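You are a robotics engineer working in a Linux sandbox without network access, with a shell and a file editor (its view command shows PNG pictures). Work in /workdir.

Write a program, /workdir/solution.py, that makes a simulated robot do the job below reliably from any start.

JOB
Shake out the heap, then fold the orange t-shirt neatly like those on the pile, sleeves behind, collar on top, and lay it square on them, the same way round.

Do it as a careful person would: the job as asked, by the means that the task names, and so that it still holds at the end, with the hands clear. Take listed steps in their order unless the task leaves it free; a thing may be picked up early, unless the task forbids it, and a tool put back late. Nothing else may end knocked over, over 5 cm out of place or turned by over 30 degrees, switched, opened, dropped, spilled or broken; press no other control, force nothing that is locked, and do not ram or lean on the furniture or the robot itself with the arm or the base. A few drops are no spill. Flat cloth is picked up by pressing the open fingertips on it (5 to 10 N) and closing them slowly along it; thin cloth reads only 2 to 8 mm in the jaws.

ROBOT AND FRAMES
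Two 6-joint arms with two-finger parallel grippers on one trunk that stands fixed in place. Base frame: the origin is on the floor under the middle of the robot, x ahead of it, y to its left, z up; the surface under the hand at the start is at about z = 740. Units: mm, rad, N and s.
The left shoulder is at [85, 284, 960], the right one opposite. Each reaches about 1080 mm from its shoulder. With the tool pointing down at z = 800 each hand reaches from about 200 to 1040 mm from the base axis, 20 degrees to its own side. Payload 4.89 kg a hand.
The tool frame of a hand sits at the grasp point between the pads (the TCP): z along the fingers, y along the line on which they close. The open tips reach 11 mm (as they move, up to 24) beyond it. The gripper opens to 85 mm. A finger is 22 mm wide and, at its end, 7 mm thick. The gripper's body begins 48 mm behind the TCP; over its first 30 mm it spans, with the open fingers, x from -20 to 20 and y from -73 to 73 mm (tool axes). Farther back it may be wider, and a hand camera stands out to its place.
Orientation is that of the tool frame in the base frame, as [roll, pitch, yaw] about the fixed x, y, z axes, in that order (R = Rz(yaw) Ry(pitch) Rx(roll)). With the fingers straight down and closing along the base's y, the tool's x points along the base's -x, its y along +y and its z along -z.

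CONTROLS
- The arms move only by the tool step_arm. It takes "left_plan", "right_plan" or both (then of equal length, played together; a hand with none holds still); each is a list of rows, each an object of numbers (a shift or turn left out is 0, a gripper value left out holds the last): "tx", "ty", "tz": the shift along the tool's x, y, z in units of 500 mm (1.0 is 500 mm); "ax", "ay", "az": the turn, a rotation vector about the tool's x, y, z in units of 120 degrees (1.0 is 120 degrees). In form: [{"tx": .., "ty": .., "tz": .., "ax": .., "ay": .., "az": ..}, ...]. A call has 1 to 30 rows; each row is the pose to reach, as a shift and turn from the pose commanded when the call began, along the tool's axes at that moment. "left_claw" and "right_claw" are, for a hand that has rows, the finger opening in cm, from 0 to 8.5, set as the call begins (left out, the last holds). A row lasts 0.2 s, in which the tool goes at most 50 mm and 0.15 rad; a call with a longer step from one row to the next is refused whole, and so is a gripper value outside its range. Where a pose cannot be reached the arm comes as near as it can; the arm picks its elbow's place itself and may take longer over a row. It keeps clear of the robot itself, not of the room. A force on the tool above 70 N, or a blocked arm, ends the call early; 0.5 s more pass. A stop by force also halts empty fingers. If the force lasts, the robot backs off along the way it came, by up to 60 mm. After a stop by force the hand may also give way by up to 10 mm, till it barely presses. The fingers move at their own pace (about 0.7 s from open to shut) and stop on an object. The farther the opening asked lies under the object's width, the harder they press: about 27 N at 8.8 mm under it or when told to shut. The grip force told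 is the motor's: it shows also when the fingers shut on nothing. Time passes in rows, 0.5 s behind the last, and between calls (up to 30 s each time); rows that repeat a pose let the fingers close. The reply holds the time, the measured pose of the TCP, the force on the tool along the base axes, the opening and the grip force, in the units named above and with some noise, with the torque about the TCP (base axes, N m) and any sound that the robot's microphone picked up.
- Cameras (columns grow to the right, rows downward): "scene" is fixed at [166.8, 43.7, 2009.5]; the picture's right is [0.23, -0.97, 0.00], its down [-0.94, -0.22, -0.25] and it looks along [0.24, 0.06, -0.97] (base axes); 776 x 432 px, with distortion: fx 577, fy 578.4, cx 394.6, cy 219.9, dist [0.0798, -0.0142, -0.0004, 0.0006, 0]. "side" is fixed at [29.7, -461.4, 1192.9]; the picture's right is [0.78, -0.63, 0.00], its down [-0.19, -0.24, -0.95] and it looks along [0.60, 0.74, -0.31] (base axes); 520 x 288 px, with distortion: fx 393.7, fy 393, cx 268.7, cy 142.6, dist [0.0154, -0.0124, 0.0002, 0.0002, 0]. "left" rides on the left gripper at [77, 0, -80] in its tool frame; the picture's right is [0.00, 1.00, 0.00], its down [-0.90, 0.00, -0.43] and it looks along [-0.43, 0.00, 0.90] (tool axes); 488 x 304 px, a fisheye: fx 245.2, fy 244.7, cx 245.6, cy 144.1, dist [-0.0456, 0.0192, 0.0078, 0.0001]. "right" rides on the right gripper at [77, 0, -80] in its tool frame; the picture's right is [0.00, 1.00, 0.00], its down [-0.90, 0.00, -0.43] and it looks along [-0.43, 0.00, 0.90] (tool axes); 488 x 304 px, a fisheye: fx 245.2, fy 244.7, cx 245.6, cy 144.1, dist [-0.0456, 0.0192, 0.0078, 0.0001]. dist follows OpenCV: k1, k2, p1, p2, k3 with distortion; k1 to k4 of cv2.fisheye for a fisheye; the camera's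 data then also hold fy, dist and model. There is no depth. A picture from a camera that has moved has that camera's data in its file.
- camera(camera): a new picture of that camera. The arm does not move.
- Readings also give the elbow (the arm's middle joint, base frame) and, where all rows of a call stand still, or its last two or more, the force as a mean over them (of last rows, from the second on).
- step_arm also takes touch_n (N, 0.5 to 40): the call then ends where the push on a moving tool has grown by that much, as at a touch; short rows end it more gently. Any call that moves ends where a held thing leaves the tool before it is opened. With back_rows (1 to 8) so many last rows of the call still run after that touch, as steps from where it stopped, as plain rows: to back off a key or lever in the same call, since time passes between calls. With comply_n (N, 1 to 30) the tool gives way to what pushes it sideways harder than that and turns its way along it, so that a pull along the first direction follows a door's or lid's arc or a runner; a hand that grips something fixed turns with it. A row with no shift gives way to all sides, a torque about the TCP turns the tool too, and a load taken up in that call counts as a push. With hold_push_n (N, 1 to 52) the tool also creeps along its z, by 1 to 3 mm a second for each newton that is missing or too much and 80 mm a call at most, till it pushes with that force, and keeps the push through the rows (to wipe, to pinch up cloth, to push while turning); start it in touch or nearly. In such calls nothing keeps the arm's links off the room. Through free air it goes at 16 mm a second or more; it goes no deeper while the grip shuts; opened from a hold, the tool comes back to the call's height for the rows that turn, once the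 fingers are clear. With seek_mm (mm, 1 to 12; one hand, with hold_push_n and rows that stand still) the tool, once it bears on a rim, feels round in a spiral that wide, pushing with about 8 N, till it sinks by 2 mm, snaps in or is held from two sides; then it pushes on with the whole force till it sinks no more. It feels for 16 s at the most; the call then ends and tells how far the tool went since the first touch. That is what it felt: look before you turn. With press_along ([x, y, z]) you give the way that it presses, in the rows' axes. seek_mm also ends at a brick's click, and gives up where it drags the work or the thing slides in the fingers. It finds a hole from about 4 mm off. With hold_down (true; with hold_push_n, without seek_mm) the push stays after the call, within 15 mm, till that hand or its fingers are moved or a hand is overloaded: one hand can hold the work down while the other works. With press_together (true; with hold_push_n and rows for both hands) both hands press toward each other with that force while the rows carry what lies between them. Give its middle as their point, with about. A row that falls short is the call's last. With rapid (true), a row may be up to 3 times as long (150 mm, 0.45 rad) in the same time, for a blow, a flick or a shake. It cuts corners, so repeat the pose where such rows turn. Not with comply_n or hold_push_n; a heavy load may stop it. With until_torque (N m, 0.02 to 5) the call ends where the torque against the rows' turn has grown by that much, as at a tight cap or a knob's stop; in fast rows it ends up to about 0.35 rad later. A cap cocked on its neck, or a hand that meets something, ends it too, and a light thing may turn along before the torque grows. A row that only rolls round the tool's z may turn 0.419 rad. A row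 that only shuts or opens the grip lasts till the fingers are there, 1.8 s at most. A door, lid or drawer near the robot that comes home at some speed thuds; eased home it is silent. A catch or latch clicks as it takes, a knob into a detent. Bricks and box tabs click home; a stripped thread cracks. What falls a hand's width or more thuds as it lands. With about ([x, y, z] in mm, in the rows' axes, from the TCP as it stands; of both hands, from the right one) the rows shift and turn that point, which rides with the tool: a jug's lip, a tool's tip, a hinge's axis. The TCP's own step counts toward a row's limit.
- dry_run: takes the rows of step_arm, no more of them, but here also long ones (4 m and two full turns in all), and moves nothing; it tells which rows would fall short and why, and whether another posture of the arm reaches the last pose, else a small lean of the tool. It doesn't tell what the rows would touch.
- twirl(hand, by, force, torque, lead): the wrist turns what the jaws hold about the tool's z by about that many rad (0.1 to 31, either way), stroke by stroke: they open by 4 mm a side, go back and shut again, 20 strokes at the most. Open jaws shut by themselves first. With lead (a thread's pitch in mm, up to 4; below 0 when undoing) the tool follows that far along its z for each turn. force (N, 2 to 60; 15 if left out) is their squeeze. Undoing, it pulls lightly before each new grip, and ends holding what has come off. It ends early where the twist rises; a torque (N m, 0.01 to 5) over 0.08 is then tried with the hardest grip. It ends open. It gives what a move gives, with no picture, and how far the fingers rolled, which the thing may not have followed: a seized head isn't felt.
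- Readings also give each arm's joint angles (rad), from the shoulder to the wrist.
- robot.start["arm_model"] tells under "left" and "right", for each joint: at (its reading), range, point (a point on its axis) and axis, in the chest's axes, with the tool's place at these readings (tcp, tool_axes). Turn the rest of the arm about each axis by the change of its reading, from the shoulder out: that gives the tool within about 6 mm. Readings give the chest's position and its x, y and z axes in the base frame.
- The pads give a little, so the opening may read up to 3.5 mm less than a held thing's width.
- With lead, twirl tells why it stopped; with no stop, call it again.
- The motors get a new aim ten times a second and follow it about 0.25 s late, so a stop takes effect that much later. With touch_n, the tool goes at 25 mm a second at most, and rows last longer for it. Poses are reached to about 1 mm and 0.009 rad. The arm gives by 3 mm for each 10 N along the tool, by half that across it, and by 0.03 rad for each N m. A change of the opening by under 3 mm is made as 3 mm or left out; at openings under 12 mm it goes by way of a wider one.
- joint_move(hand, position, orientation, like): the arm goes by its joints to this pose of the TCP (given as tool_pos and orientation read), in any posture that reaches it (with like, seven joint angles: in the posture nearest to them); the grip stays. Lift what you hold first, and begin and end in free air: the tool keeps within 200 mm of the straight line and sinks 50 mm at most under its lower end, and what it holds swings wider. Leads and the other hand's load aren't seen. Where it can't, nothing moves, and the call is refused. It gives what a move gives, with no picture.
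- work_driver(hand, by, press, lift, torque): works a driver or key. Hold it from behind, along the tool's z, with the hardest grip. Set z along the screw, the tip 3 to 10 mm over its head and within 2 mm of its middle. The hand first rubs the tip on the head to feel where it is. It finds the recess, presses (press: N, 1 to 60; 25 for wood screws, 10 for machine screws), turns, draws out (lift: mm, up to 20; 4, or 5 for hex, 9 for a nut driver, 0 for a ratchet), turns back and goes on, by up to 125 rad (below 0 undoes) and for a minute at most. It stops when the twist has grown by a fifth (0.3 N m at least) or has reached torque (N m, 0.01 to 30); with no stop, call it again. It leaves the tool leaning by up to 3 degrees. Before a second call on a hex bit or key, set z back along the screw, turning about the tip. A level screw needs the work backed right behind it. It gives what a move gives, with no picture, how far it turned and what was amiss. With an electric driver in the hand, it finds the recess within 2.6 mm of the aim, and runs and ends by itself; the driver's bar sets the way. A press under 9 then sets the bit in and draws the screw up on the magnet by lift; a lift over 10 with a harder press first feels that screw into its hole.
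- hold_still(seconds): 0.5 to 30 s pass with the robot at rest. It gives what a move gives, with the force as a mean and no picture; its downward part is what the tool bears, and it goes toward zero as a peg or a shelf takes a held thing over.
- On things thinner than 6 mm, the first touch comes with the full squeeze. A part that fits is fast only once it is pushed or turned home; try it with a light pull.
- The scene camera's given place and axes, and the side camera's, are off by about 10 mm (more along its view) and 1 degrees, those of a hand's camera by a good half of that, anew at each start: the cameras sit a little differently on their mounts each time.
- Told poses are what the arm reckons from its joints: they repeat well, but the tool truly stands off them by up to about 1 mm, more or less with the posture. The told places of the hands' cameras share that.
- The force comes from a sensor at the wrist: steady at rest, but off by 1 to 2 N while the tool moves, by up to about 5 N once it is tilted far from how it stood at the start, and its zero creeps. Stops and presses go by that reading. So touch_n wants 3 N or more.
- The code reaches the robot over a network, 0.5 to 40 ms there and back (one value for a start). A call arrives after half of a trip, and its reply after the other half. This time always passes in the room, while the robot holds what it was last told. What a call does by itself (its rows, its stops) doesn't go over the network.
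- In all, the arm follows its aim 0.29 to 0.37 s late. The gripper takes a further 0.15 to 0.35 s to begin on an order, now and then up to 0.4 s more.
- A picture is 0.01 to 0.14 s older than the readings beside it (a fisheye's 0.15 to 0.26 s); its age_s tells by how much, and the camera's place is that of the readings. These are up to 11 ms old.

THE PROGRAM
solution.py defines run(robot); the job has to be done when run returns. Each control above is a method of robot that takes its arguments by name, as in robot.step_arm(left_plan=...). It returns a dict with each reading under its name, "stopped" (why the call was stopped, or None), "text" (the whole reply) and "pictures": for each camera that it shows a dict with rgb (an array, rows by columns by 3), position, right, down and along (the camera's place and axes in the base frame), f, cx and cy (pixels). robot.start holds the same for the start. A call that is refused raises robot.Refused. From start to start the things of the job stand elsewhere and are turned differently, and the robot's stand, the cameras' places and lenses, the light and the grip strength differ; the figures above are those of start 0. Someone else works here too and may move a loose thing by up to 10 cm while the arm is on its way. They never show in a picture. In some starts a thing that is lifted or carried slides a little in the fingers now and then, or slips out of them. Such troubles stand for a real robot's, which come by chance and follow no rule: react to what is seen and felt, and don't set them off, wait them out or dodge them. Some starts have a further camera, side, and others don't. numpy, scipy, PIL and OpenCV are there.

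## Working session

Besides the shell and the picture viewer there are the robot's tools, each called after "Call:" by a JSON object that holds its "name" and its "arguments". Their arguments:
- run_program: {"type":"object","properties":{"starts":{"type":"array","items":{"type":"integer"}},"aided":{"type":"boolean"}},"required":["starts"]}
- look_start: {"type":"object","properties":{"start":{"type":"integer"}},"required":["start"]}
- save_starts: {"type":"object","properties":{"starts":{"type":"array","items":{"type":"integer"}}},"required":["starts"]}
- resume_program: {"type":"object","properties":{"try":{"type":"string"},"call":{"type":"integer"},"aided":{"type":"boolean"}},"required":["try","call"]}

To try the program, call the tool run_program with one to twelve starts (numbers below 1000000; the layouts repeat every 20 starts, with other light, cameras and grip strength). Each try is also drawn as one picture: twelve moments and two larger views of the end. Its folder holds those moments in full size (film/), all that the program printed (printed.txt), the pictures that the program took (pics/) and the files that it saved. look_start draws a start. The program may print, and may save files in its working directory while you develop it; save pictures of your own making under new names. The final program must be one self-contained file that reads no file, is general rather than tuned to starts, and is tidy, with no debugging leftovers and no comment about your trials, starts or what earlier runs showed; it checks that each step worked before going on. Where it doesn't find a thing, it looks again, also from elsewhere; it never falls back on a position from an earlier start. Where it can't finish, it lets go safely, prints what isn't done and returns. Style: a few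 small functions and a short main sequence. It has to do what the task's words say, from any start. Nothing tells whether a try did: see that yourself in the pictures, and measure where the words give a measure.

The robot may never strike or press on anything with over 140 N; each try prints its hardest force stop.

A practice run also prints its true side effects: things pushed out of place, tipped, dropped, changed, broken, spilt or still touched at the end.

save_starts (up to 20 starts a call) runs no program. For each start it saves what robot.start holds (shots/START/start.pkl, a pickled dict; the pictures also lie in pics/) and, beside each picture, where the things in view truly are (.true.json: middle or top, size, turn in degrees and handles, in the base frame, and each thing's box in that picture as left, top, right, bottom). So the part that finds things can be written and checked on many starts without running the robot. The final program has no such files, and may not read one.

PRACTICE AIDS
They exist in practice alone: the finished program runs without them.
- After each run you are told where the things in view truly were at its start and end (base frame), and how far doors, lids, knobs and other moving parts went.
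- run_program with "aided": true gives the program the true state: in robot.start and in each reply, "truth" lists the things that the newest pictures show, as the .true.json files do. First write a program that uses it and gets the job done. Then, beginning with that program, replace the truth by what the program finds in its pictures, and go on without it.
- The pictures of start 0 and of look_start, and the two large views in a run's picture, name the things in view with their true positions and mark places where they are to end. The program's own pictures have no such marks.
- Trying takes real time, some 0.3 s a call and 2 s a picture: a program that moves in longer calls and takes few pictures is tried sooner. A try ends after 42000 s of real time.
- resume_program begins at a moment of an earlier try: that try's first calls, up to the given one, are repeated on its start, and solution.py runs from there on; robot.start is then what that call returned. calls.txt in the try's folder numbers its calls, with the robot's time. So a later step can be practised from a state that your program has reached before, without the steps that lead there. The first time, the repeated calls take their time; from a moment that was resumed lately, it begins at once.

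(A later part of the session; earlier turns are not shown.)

View /workdir/view/a.png

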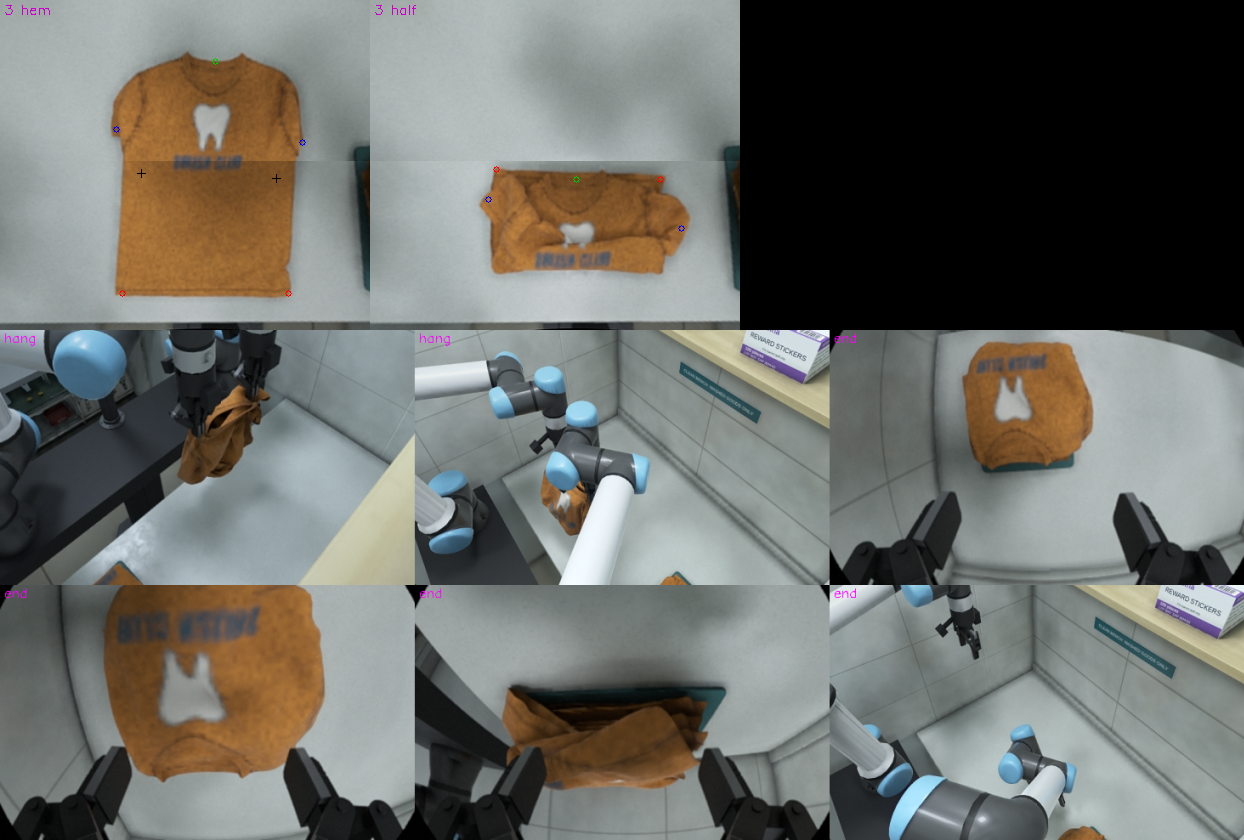

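```bash
cd /workdir; ls; cat lib.py
```

```text
act.py
act_old.py
both.sh
build.sh
e_flank.py
e_fold.py
e_head.py
e_pin.py
e_z.py
exp.py
geo.py
kin.py
lg.sh
lib.py
pics
raw.py
rep.sh
runs
shots
show.py
solution.py
start0
t_cal.py
t_fit.py
t_view.py
view
vis.py
vis_old.py
import time
import cv2
import numpy as np
from scipy import ndimage
from scipy.optimize import least_squares
from scipy.spatial import cKDTree
from scipy.spatial.transform import Rotation as Rot

DOWN = np.diag([-1.0, 1.0, -1.0])
HANDS = ("left", "right")
SIDE = {"left": 1, "right": -1}
TABLE = 740.0


def pose(x, y, z, yaw=0.0, lean=0.0, roll=0.0):
    """Fingers down; yaw turns the hand, then lean tips the fingers forward and roll to the left (degrees)."""
    return np.array([x, y, z, yaw, lean, roll], float)


def nearest_turn(angle, to, period):
    return to + (angle - to + period / 2) % period - period / 2


def axes_of(p):
    return Rot.from_euler("zyx", [p[3], -p[4], p[5]], degrees=True).as_matrix() @ DOWN


def tool(yaw=0.0, lean=0.0, roll=0.0):
    return axes_of(pose(0, 0, 0, yaw, lean, roll))


class Bot:
    def __init__(self, robot):
        self.robot, self.last = robot, robot.start
        self.mount = np.zeros(6)
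        self.t0 = time.time()

    def at(self, hand):
        turn = Rot.from_euler("xyz", self.last[hand + "_orientation"]) * Rot.from_matrix(DOWN)
        yaw, lean, roll = turn.as_euler("zyx", degrees=True)
        return pose(*self.last[hand + "_tool_pos"], nearest_turn(yaw, -45 * SIDE[hand], 360), -lean, roll)

    def play(self, paths, claw=None, **options):
        """paths: for each hand that moves, one pose a row."""
        count = len(next(iter(paths.values())))
        for first in range(0, count, 30):
            args = dict(options)
            for hand, path in paths.items():
                start = self.at(hand)
                back = axes_of(start).T
                rows = [(*back @ (p[:3] - start[:3]) / 500, *Rot.from_matrix(back @ axes_of(p)).as_rotvec(degrees=True) / 120)
                        for p in path[first:first + 30]]
                args[hand + "_plan"] = [dict(zip(("tx", "ty", "tz", "ax", "ay", "az"), map(float, row))) for row in rows]
                if claw is not None:
                    args[hand + "_claw"] = claw / 10
            self.last = self.robot.step_arm(**args)
            self.log(f"step {count} {claw} {options}")
            if self.last["stopped"]:
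                break

    def move(self, step=110.0, claw=None, wait=0, touch_n=None, **goals):
        """goals: for each hand a pose or a list of poses; the hands pass theirs together, step mm a row at most."""
        corners = np.array([np.vstack([self.at(hand), goal]) for hand, goal in goals.items()])
        rows = []
        for a, b in zip(corners.swapaxes(0, 1), corners.swapaxes(0, 1)[1:]):
            need = max(np.linalg.norm((b - a)[:, :3], axis=1).max() / step, np.abs(b - a)[:, 3:].sum(1).max() / (8 if touch_n else 22))
            rows += list(np.linspace(a, b, int(need) + 2)[1:])
        rows += rows[-1:] * wait
        self.play(dict(zip(goals, np.swapaxes(rows, 0, 1))), claw, **({"touch_n": touch_n} if touch_n else {"rapid": True}))
        if not touch_n and any(np.linalg.norm((self.at(hand) - goal)[:3]) > 15 for hand, goal in zip(goals, rows[-1])):
            self.note("SHORT", np.round(rows[-1]).tolist(), self.last["text"][:300])

    def hold(self, hands, rows=1, claw=None, **options):
        self.play({hand: [self.at(hand)] * rows for hand in hands}, claw, **options)

    def look(self, cam="right"):
        r = self.robot.camera(camera=cam)
        self.last = {**self.last, **r}
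        self.log("camera " + cam)
        return remount(r["pictures"][cam], self.mount) if cam == "right" else r["pictures"][cam]

    # DEBUG
    def log(self, what):
        r = self.last
        s = f"[{time.time()-self.t0:6.1f}s t={r['t']:.1f}] {what} {(r['stopped'] or '')[:90]}"
        for h in HANDS:
            s += f" | {h[0]} {np.round(self.at(h)).astype(int).tolist()} F{np.round(r[h+'_ft_force'],1).tolist()} w{r[h+'_grip_width']}"
        t = self.truth()
        if t:
            s += f"\n       C{np.array(t['own_corners']).astype(int).tolist()} N{np.array(t['neck']).astype(int).tolist()} open {t['lies_open']} top {t['top_z']}"
        self.note(s)

    def truth(self):
        for t in self.last.get("truth", []) or []:
            if t.get("name") == "orange t-shirt":
                return t

    def note(self, *s):
        with open("log.txt", "a") as f:
            print(*s, file=f)

    def keep(self, **kw):
        import pickle
        kw.update(truth=self.truth(), things=self.last.get("truth"), t=self.last["t"], mount=self.mount)
        with open("ev.pkl", "ab") as f:
            pickle.dump(kw, f)
```

```bash
cd /workdir; cat vis.py; cat build.sh; cat e_head.py
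```

```text
# ---------------------------------------------------------------- seeing

CELL = 2.0
GRID = np.stack(np.meshgrid(940 - CELL * np.arange(360), 590 - CELL * np.arange(590), indexing="ij"), -1)


def cell(p):
    """(row, column) of the grid at the places p."""
    return (GRID[0, 0] - np.asarray(p, float)) / CELL


def camera_axes(pic):
    return np.array([pic["right"], pic["down"], pic["along"]], float).T


def remount(pic, error):
    """The picture with its camera shifted (mm) and turned (rad) on its mount."""
    axes = camera_axes(pic)
    right, down, along = (axes @ Rot.from_rotvec(error[3:]).as_matrix()).T
    return {**pic, "position": pic["position"] + axes @ error[:3], "right": right, "down": down, "along": along}


def project(pic, points):
    """Pixels of base-frame points in a fisheye picture."""
    x, y, z = np.moveaxis((points - np.asarray(pic["position"])) @ camera_axes(pic), -1, 0)
    r = np.hypot(x, y) + 1e-9
    t = np.minimum(np.arctan2(r, z), 1.4)
    g = t * (1 + sum(k * t ** (2 * i + 2) for i, k in enumerate(pic["dist"]))) / r
    return np.stack([x * g * pic["f"] + pic["cx"], y * g * pic["fy"] + pic["cy"]], -1)


def from_above(pic, z):
    """The picture redrawn on the grid, for things at height z."""
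    uv = project(pic, np.dstack([GRID, np.full(GRID.shape[:2], z)])).astype(np.float32)
    return cv2.remap(np.ascontiguousarray(pic["rgb"]), uv, None, cv2.INTER_CUBIC).astype(np.float32)


def orange(rgb):
    r, g, b = np.moveaxis(cv2.GaussianBlur(rgb, (0, 0), 0.7), -1, 0)
    return (r - b > 0.36 * r + 4) & (r > 1.12 * g)


def largest(mask):
    labels, n = ndimage.label(mask)
    return labels == 1 + np.argmax(np.bincount(labels.ravel())[1:]) if n else mask


def print_centre(pic, near):
    """Middle of the white print on the pile, or None."""
    rgb = from_above(pic, near[2])
    cloth = orange(rgb)
    spot = largest(ndimage.binary_fill_holes(cloth) & ~cloth & (np.linalg.norm(GRID - near[:2], axis=-1) < 110))
    if not 2000 < spot.sum() * CELL ** 2 < 7000:
        return None
    return np.append(GRID[spot].mean(0), near[2])


def mount_error(sightings):
    """How the hand camera sits on its mount, from pictures of one fixed point."""
    pixels = [project(pic, p) for pic, p in sightings]
    spread = np.array([4, 4, 4, 0.008, 0.008, 0.008])

    def misfit(v):
        off = [(project(remount(pic, v[:6] * spread), v[6:]) - uv) / 0.4 for (pic, _), uv in zip(sightings, pixels)]
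        return np.concatenate(off + [v[:6]])

    fit = least_squares(misfit, np.append(np.zeros(6), sightings[0][1]), loss="soft_l1")
    return fit.x[:6] * spread, fit.x[6:], fit.fun


# The flat shirt in its own axes: u across from the middle, v down from the top of the collar.
HALF_OUTLINE = (("collar", 0, 13), ("collar", 30, 10), ("shoulder", 57, 0), ("shoulder", 68, 12), ("sleeve", 150, 45), ("sleeve", 273, 116),
                ("sleeve", 222, 208), ("side", 176, 200), ("hem", 176, 472), ("", 0, 472))
TOOTH = np.array([0.0, 141.0])


def sample_outline():
    points, normals, parts = [], [], []
    for (part, *a), (_, *b) in zip(HALF_OUTLINE, HALF_OUTLINE[1:]):
        a, b = np.array(a, float), np.array(b, float)
        length = np.linalg.norm(b - a)
        count = max(1, round(length / 9))
        for s in (np.arange(count) + 0.5) / count:
            for side in (1, -1):
                points.append((a + s * (b - a)) * (side, 1))
                normals.append(np.array([(b - a)[1] * side, (a - b)[0]]) / length)
                parts.append(part + "+-"[side < 0])
    return np.array(points), np.array(normals), np.array(parts)


def rim(mask):
    """Points round the mask's edge and the outward normals there."""
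    ring = max(cv2.findContours(mask.astype(np.uint8), cv2.RETR_EXTERNAL, cv2.CHAIN_APPROX_NONE)[0], key=len)[:, 0]
    points = ndimage.gaussian_filter1d(GRID[ring[:, 1], ring[:, 0]], 1.5, axis=0, mode="wrap")
    along = np.roll(points, -3, 0) - np.roll(points, 3, 0)
    normals = along[:, ::-1] * (1, -1) / (np.linalg.norm(along, axis=1, keepdims=True) + 1e-9)
    normals *= np.sign(np.sum(normals * (points - points.mean(0))))
    return points + normals * CELL / 2, normals


def turned(angle):
    return np.array([[np.cos(angle), -np.sin(angle)], [np.sin(angle), np.cos(angle)]])


def heading(v):
    return np.arctan2(v[..., 1], v[..., 0])


class Outline:
    """The flat shirt's outline fitted to the edge of the cloth; matched tells which share of each part agrees."""
    points, normals, parts = sample_outline()

    def __init__(self, mask, tooth=None):
        self.edge, self.outward = rim(mask)
        self.tree = cKDTree(np.hstack([self.edge, 25 * self.outward]))
        if tooth is None:
            upper = np.flatnonzero(self.points[:, 1] < 110)[::5]
            pairs = [(heading(n) - heading(self.normals[k]), self.points[k], p) for p, n in zip(self.edge[::7], self.outward[::7]) for k in upper]
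        else:
            pairs = [(angle, TOOTH, tooth) for angle in np.radians(np.arange(0, 360, 4))]
        guesses = np.array([np.vstack([turned(angle).T, p - turned(angle) @ own]) for angle, own, p in pairs])
        weight = np.where(self.points[:, 1] < 210, 1.0, 0.35)
        worth = self.agreement(guesses, 20)[0] @ weight
        fits = np.array([self.refine(g) for g in guesses[np.argsort(-worth)[:20]]])
        self.map = fits[np.argmax(self.agreement(fits, 10)[0] @ weight)]
        agrees = self.agreement(self.map, 13)[0]
        self.matched = {part: agrees[self.parts == part].mean() for part in set(self.parts)}

    def agreement(self, maps, within):
        at = self.points @ maps[..., :2, :] + maps[..., 2:, :]
        gap, nearest = self.tree.query(np.concatenate([at, 25 * self.normals @ maps[..., :2, :]], -1), distance_upper_bound=3 * within)
        return np.exp(-(np.minimum(gap / within, 3)) ** 2), np.minimum(nearest, len(self.edge) - 1)

    def refine(self, guess):
        """Closest-point fit of a turn, a shift and a little strain."""
        rows = np.column_stack([self.points, np.ones(len(self.points))])
        for within in (25, 25, 20, 20, 15, 15, 12, 12):
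            weight, nearest = self.agreement(guess, within)
            u, _, vt = np.linalg.svd(guess[:2])
            n = self.outward[nearest]
            lhs = np.vstack([(rows[:, :, None] * n[:, None, :]).reshape(-1, 6) * weight[:, None], np.diag([250, 250, 250, 250, 0.1, 0.1])])
            rhs = np.concatenate([np.sum(n * self.edge[nearest], 1) * weight, 250 * (u @ vt).ravel(), 0.1 * guess[2]])
            guess = np.linalg.lstsq(lhs, rhs, rcond=None)[0].reshape(3, 2)
        return guess

    def place(self, u, v):
        return np.array([u, v, 1.0]) @ self.map

    def way(self, du, dv):
        d = np.array([du, dv]) @ self.map[:2]
        return d / np.linalg.norm(d)
cd /workdir && cat lib.py vis.py act.py e_head.py ${1:-exp.py} > solution.py && python -c "import ast;ast.parse(open('solution.py').read())"


def ms(o): return ' '.join(f"{p[:2]}{o.matched[p+'+']*10:.0f}/{o.matched[p+'-']*10:.0f}" for p in ('collar','shoulder','sleeve','side','hem'))

def see(bot, tag):
    view = View(bot)
    bot.keep(tag=tag, pics=view.pics, fit=view.outline.map)
    bot.note("VIEW", tag, ms(view.outline), view.mask.sum() * 4, view.printed, view.tooth)
    if view.tooth is not None:
        bot.note("   PROFILE", round(degrees(view.up), 1), [(v, int(view.extent(view.spot(0, v), square(view.up))), int(view.extent(view.spot(0, v), -square(view.up)))) for v in (45, 120, 220, 330, 440)],
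                 [int(view.extent(view.spot(u, 141), s * view.up)) for s in (1, -1) for u in (90, 0, -90)])
    return view

MOUNTS = {3: [-0.29643, 1.01171, 6.65107, -0.00101, 0.00158, -0.0071]}

def final(bot):
    pics = []
    for view in (pose(520, -300, 1130, 0, -15), pose(440, -330, 950), pose(470, -130, 860, -90, 0, -35)):
        bot.move(wait=1, claw=85, left=PARK["left"], right=view)
        pics.append(bot.look())
    bot.keep(tag="end", raw=pics + [bot.look("scene")])
    bot.move(**PARK)
```

```bash
cd /workdir; cat act.py
```

```text
# ---------------------------------------------------------------- looking round

PARK = {"left": pose(480, 360, 1200), "right": pose(480, -300, 1150)}
MIDDLE = 90.0
PILE_TOP = TABLE + 66
PINCH = 27.0
HALF_WIDTH = 104.0


class Lost(Exception):
    """The cloth is not, or no longer, in the fingers."""


def calibrate(bot):
    views = [pose(510, -275, 1140, 0, -15), pose(430, -295, 980), pose(470, -335, 1010, 70), pose(520, -260, 1090, 140),
             pose(560, -180, 1080, 70), pose(470, -335, 1030, 0), pose(470, -250, 1020, -80), pose(570, -235, 1190, -80, 0, 15), pose(400, -115, 1030, -30, 10), pose(470, 90, 1130, 0, -12)]
    sightings = []
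    for view in views:
        bot.move(wait=1, claw=85, left=PARK["left"], right=view)
        pic = bot.look()
        spot = print_centre(pic, np.array([470, -335, PILE_TOP]))
        if spot is not None:
            sightings.append((pic, spot))
    bot.mount, spot, res = mount_error(sightings)
    bot.note("cal", len(sightings), np.round(bot.mount, 5).tolist(), np.round(spot), np.std(res[:-6]) * .4)
    return spot


def find_pile(bot):
    """Middle of the pile's top and the way its collar points."""
    bot.move(wait=1, claw=85, left=PARK["left"], right=pose(520, -300, 1130, 0, -15))
    pic = bot.look()
    cloth = orange(from_above(pic, PILE_TOP)) & (GRID[..., 1] < -150)
    points = GRID[largest(ndimage.binary_fill_holes(cloth))]
    centre, way, size = rectangle(points, np.array([1.0, 0.0]))
    bot.keep(tag="pile", pile=pic)
    bot.note("pile", np.round(centre), np.degrees(heading(way)), size)
    return centre, way


def rectangle(points, way):
    """Middle, lengthwise direction (the one nearest to way), length and width of the smallest box round the points."""
    centre, size, angle = cv2.minAreaRect(points.astype(np.float32))
    axes = turned(nearest_turn(np.radians(angle), heading(way), np.pi / 2))
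    return np.array(centre), axes[:, 0], np.ptp(points @ axes, axis=0)


def retreat(bot):
    """Where one arm reaches over the other, the far one leaves first."""
    near, far = sorted(HANDS, key=lambda hand: bot.at(hand)[0])
    if bot.at(far)[0] - bot.at(near)[0] > 150 and bot.at(near)[2] < 950:
        bot.move(**{far: PARK[far]})
        bot.move(**{near: [pose(450, -200 * SIDE[far], 900), PARK[near]]})


class View:
    """The bench from above, put together from two pictures of the right hand's camera."""

    def __init__(self, bot, z=TABLE + 5):
        pics = []
        retreat(bot)
        for view in (pose(470, MIDDLE, 1130, 0, -12), pose(640, MIDDLE, 1100)):
            bot.move(wait=1, claw=85, left=PARK["left"], right=view)
            pics.append(bot.look())
        self.pics = pics
        self.read(np.where(GRID[..., :1] < 570, from_above(pics[0], z), from_above(pics[1], z)))

    def read(self, rgb):
        cloth = orange(rgb) & (GRID[..., 1] > -232)
        self.mask = ndimage.binary_fill_holes(largest(cloth))
        self.points = GRID[self.mask]
        self.depth = (ndimage.distance_transform_edt(self.mask) - 0.5) * CELL
        self.printed = (self.mask & ~cloth).sum() * CELL ** 2
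        white = largest(self.mask & ~cloth & (rgb[..., 2] > np.median(rgb[self.mask, 0]) * 0.9))
        self.tooth = GRID[white].mean(0) if white.sum() * CELL ** 2 > 3000 else None
        self.outline = Outline(self.mask, self.tooth)
        if self.tooth is not None:
            lower = self.outline.edge[:, 0] < self.tooth[0] - 50
            self.up = turned(np.angle(np.exp(4j * heading(self.outline.outward[lower])).sum()) / 4)[:, 0]

    def spot(self, u, v):
        """Of a shirt that lies front up, collar away: the place u to the left of its middle and v below its top."""
        return self.tooth + (TOOTH[1] - v) * self.up + u * square(self.up)

    def extent(self, start, way):
        """How far the cloth goes on from start."""
        return np.argmax(ndimage.map_coordinates(self.depth, cell(start + np.arange(500)[:, None] * way).T, order=1) < 0)

    def tip(self, direction, inset=20):
        """Where to pinch the cloth's farthest corner in that direction, and the way that corner points."""
        points = self.points[(self.points[:, 1] < 400) & (self.points[:, 0] < 880) & (self.points[:, 0] > 275)]
        reach = points @ direction
        end = points[reach > reach.max() - 3].mean(0)
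        way = end - points[np.linalg.norm(points - end, axis=1) < 45].mean(0)
        way /= np.linalg.norm(way)
        return end - inset * way, way

    def grip(self, start, way, inset):
        """The last place on the way from start at which both fingertips, closing square to it, are inset mm inside the cloth."""
        line = start + np.arange(200)[:, None] * way
        depth = np.min([ndimage.map_coordinates(self.depth, cell(line + s * square(way)).T, order=1) for s in (17, -17)], axis=0)
        return line[max(np.argmax(depth < inset) - 1, 0)]


# ---------------------------------------------------------------- handling cloth

def square(way):
    """way turned to the left by a right angle."""
    return np.array([-way[1], way[0]])


def degrees(way):
    return np.degrees(heading(way))


def check_grip(bot, hands):
    if any(bot.last[hand + "_grip_width"] < 1.0 for hand in hands):
        raise Lost


def carry(bot, **options):
    bot.move(**options)
    check_grip(bot, [hand for hand in HANDS if hand in options])


def pinch(bot, opening, force=6, **spots):
    """Presses the open fingertips on the cloth and closes them along it; spots: (x, y, yaw) for each hand."""
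    bot.keep(tag="pinch", at={h: (np.array(v[:2]), v[2]) for h, v in spots.items()})
    bot.move(right=PARK["right"])
    for hand, (x, y, yaw) in sorted(spots.items(), key=lambda spot: spot[1][0]):
        bot.move(claw=opening, **{hand: [pose(*PARK[hand][:2], TABLE + 200, yaw), pose(x, y, TABLE + 110, yaw), pose(x, y, TABLE + 70, yaw)]})
    bot.move(step=25, **{hand: pose(x, y, TABLE + PINCH, yaw) for hand, (x, y, yaw) in spots.items()})
    bot.hold(spots, 2, hold_push_n=force)
    bot.hold(spots, 1, claw=0, hold_push_n=force)
    check_grip(bot, spots)


def let_go(bot, hands, opening=30):
    bot.hold(hands, 1, claw=opening)
    bot.move(**{hand: bot.at(hand) + np.append(-80 * axes_of(bot.at(hand))[:, 2], (0, 0, 0)) for hand in hands})


def shake(bot, hands):
    bot.play({hand: [bot.at(hand) + (0, 0, dz, 0, 0, 0) for dz in (-100, -100, 25, 25, -100, -100, 25, 25, 0)] for hand in hands}, rapid=True)
    check_grip(bot, hands)


def abreast(x, y, z, span, turn=0.0, lean=0.0, roll=0.0, twist=0.0):
    """Poses of both hands, span mm apart round (x, y), on a line turned from the robot's y; twist turns their cameras outwards."""
    half = turned(np.radians(turn)) @ (0, span / 2)
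    return {hand: pose(x + s * half[0], y + s * half[1], z, turn - s * twist, lean, roll) for hand, s in SIDE.items()}


def through(*stages):
    return {hand: [stage[hand] for stage in stages] for hand in stages[0]}


def raised(bot, hands, z):
    return {hand: np.concatenate([bot.at(hand)[:2], [z], bot.at(hand)[3:]]) for hand in hands}


def apart(bot):
    return np.linalg.norm((bot.at("left") - bot.at("right"))[:3])


def stretch(bot, most):
    """Draws the hands apart until the cloth between them is taut, by most mm at most."""
    way = np.append((bot.at("left") - bot.at("right"))[:3] / apart(bot), (0, 0, 0))
    before = apart(bot)
    carry(bot, step=20, touch_n=3, **{hand: bot.at(hand) + SIDE[hand] * way * most / 2 for hand in HANDS})
    bot.note("stretched", round(before), round(apart(bot)))
    return apart(bot)


def across(hand, way, about):
    """Yaw at which the fingers close square to way."""
    return nearest_turn(degrees(way), np.clip(about, *sorted((-85 * SIDE[hand], 20 * SIDE[hand]))), 180)


def drop_safely(bot):
    """After a lost grip: lays down whatever a hand still holds, in the middle of the bench."""
    holding = [hand for hand in HANDS if 1.0 <= bot.last[hand + "_grip_width"] < 30]
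    bot.note("LOST, holding", holding)
    for hand in HANDS:
        if hand not in holding:
            bot.move(claw=85, **{hand: [raised(bot, [hand], max(950, bot.at(hand)[2]))[hand], PARK[hand]]})
    for hand in holding:
        yaw = -90 * SIDE[hand]
        bot.move(step=70, **{hand: [pose(500, 150 if hand == "left" else 0, 1250, yaw, 20), pose(520, 50, 1150, yaw), pose(520, 80, 850, yaw)]})
        let_go(bot, [hand])


# ---------------------------------------------------------------- shaking out

def hang_and_trail(bot):
    """The left hand shakes what it holds and lays it out to the right, the lowest corner first."""
    carry(bot, left=[raised(bot, ["left"], 950)["left"], pose(500, 365, 1330, -90)])
    shake(bot, ["left"])
    carry(bot, step=70, left=pose(500, -100, TABLE + 36, -90))
    let_go(bot, ["left"])


def lift_heap(bot, view):
    x, y = view.points.mean(0)
    bot.move(right=PARK["right"])
    bot.move(claw=35, left=[pose(x, y, TABLE + 250, -90), pose(x, y, TABLE + 130, -90)])
    bot.move(step=25, left=pose(x, y, TABLE + 66, -90))
    bot.hold(["left"], 1, claw=0)
    check_grip(bot, ["left"])
    hang_and_trail(bot)


def hang_by_corner(bot, spot, way):
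    pinch(bot, 30, left=(*spot, across("left", way, -90)))
    hang_and_trail(bot)


def spread_by_corners(bot, first, second):
    """Takes two corners, draws the cloth taut between them, shakes it and lays it towards the robot."""
    (left, left_way), (right, right_way) = sorted((first, second), key=lambda tip: -tip[0][1])
    turn = degrees(left - right) - 90
    pinch(bot, 35, left=(*left, across("left", left_way, turn - 90)), right=(*right, across("right", right_way, turn + 90)))
    span = apart(bot) - 10
    carry(bot, **through(raised(bot, HANDS, 900), abreast(600, 80, 1250, span, lean=25, twist=90)))
    span = stretch(bot, 570 - span) - 15
    carry(bot, **abreast(600, 80, 1250, span, lean=25, twist=90))
    shake(bot, HANDS)
    carry(bot, step=70, **through(abreast(760, 80, 1150, span, lean=35, twist=90), abreast(370, 80, TABLE + 34, span, twist=90)))
    let_go(bot, HANDS)


def hang_by_edge(bot, view, u, v, way, inset):
    """Pinches the shirt's upper (way -1) or lower edge (1), u to both sides of its middle, and shakes it out. Gives the hands' span."""
    o = view.outline
    left, right = sorted((view.grip(o.place(s, v), o.way(0, way), inset) for s in (u, -u)), key=lambda p: -p[1])
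    turn = degrees(left - right) - 90
    pinch(bot, 28, left=(*left, turn), right=(*right, turn))
    span = apart(bot)
    carry(bot, **through(raised(bot, HANDS, 880), abreast(520, MIDDLE, 1150, span, turn / 2, 10), abreast(520, MIDDLE, 1340, span, lean=20)))
    span = stretch(bot, 60) - 6
    carry(bot, **abreast(520, MIDDLE, 1340, span, lean=20))
    shake(bot, HANDS)
    return span


def lay_by_shoulders(bot, view):
    span = hang_by_edge(bot, view, 120, 110, -1, 7)
    carry(bot, step=60, **through(abreast(275, MIDDLE, 1260, span), abreast(275, MIDDLE, 1200, span), abreast(775, MIDDLE, TABLE + 32, span, lean=-10)))
    let_go(bot, HANDS)


def lay_by_hem(bot, view):
    span = hang_by_edge(bot, view, 145, 380, 1, 7)
    carry(bot, step=60, **through(abreast(690, MIDDLE, 1300, span, lean=40), abreast(820, MIDDLE, 1225, span, lean=48), abreast(305, MIDDLE, TABLE + 32, span, lean=5)))
    let_go(bot, HANDS)


# ---------------------------------------------------------------- folding

def tuck(bot, view, s):
    """Lifts the fold line on the robot's left (s = 1) or right and lays it down again on the flank that hangs from it."""
    up, out = view.up, s * square(view.up)
    far, near = HANDS[::s]
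    side = np.median([view.extent(view.spot(0, v), out) for v in range(360, 450, 10)])
    top = view.grip(view.spot(s * HALF_WIDTH, 120), up, 7)
    hem = view.grip(view.spot(s * (side - 172 + HALF_WIDTH), 380), -up, 8)
    pinch(bot, 28, **{far: (*top, degrees(up)), near: (*hem, degrees(up))})

    def stage(lift, inward, pull, roll):
        """Each of lift, inward and roll: for the far hand, for the near hand."""
        return {hand: pose(*(spot - out * inward[k] + up * pull * (0.5 - k)), TABLE + PINCH + lift[k], degrees(up), 0, -s * roll[k])
                for k, (hand, spot) in enumerate(((far, top), (near, hem)))}

    carry(bot, step=50, **through(stage((80, 60), (55, 40), 10, (0, 0)), stage((170, 125), (145, 105), 20, (20, 0))))
    bot.keep(tag="up", raw=[bot.look(c) for c in ("side",)])
    carry(bot, step=35, **through(stage((80, 60), (70, 52), 15, (25, 8)), stage((10, 10), (0, 0), 8, (25, 12)), stage((6, 6), (-20, -20), 3, (25, 12))))
    bot.keep(tag="down", raw=[bot.look(c) for c in ("side",)])
    let_go(bot, HANDS, 24)


def fold_in_half(bot, view):
    """Lifts the strip by its middle until the hem swings under, and turns it over like a page."""
    up = view.up
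    half = (TOOTH[1] + view.extent(view.tooth, -up)) / 2
    left, right = (view.grip(view.spot(0, half + 4), s * square(up), 24) for s in (1, -1))
    pinch(bot, 45, left=(*left, degrees(up) - 90), right=(*right, degrees(up) + 90))
    span = apart(bot)

    def stage(along, lift, lean, pull=15):
        return abreast(*((left + right) / 2 + along * up), TABLE + PINCH + lift, span + pull, degrees(up), lean, twist=90)

    arc = [stage(55 - 228 * np.sin(a), 228 * np.cos(a), 25 * np.sin(a)) for a in np.radians((18, 36, 54, 70))]
    carry(bot, step=75, **through(stage(30, 130, 0), stage(70, 238, 0), *arc))
    bot.keep(tag="arc", raw=[bot.look(c) for c in ("side",)])
    carry(bot, step=35, **through(stage(-180, 25, 25, 10), stage(-200, 12, 25, 4)))
    bot.keep(tag="folded", raw=[bot.look(c) for c in ("side",)])
    let_go(bot, HANDS, 35)


def put_on_pile(bot, view, pile):
    """Pinches all layers at the shoulders, so that the fold hangs down, and trails the shirt onto the pile."""
    centre, way = pile
    up = view.up
    length = TOOTH[1] - 4 + view.extent(view.tooth, -up)
    left, right = (view.spot(s * 81, 46) for s in (1, -1))
    bot.note("put", length)
    pinch(bot, 40, 8, left=(*left, degrees(up)), right=(*right, degrees(up)))
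    span = apart(bot) + 10
    drop = length - 42
    ahead = drop - length / 2

    def stage(along, lift, lean):
        return abreast(*(centre + along * way), PILE_TOP + PINCH + lift, span, degrees(way), lean, -20)

    above = (left + right) / 2 - 0.7 * drop * up
    carry(bot, step=50, **through(abreast(*above, TABLE + PINCH + drop, span, degrees(up)), abreast(*above, TABLE + 370, span, degrees(up))))
    bot.keep(tag="hang", raw=[bot.look(c) for c in ("side", "scene")])
    carry(bot, step=60, wait=3, **stage(-length / 2, drop + 50, 0))
    carry(bot, step=30, **through(stage(-length / 2, drop, 0), stage(ahead - 15, 25, 0), stage(ahead, 14, 0)))
    let_go(bot, HANDS, 35)
```

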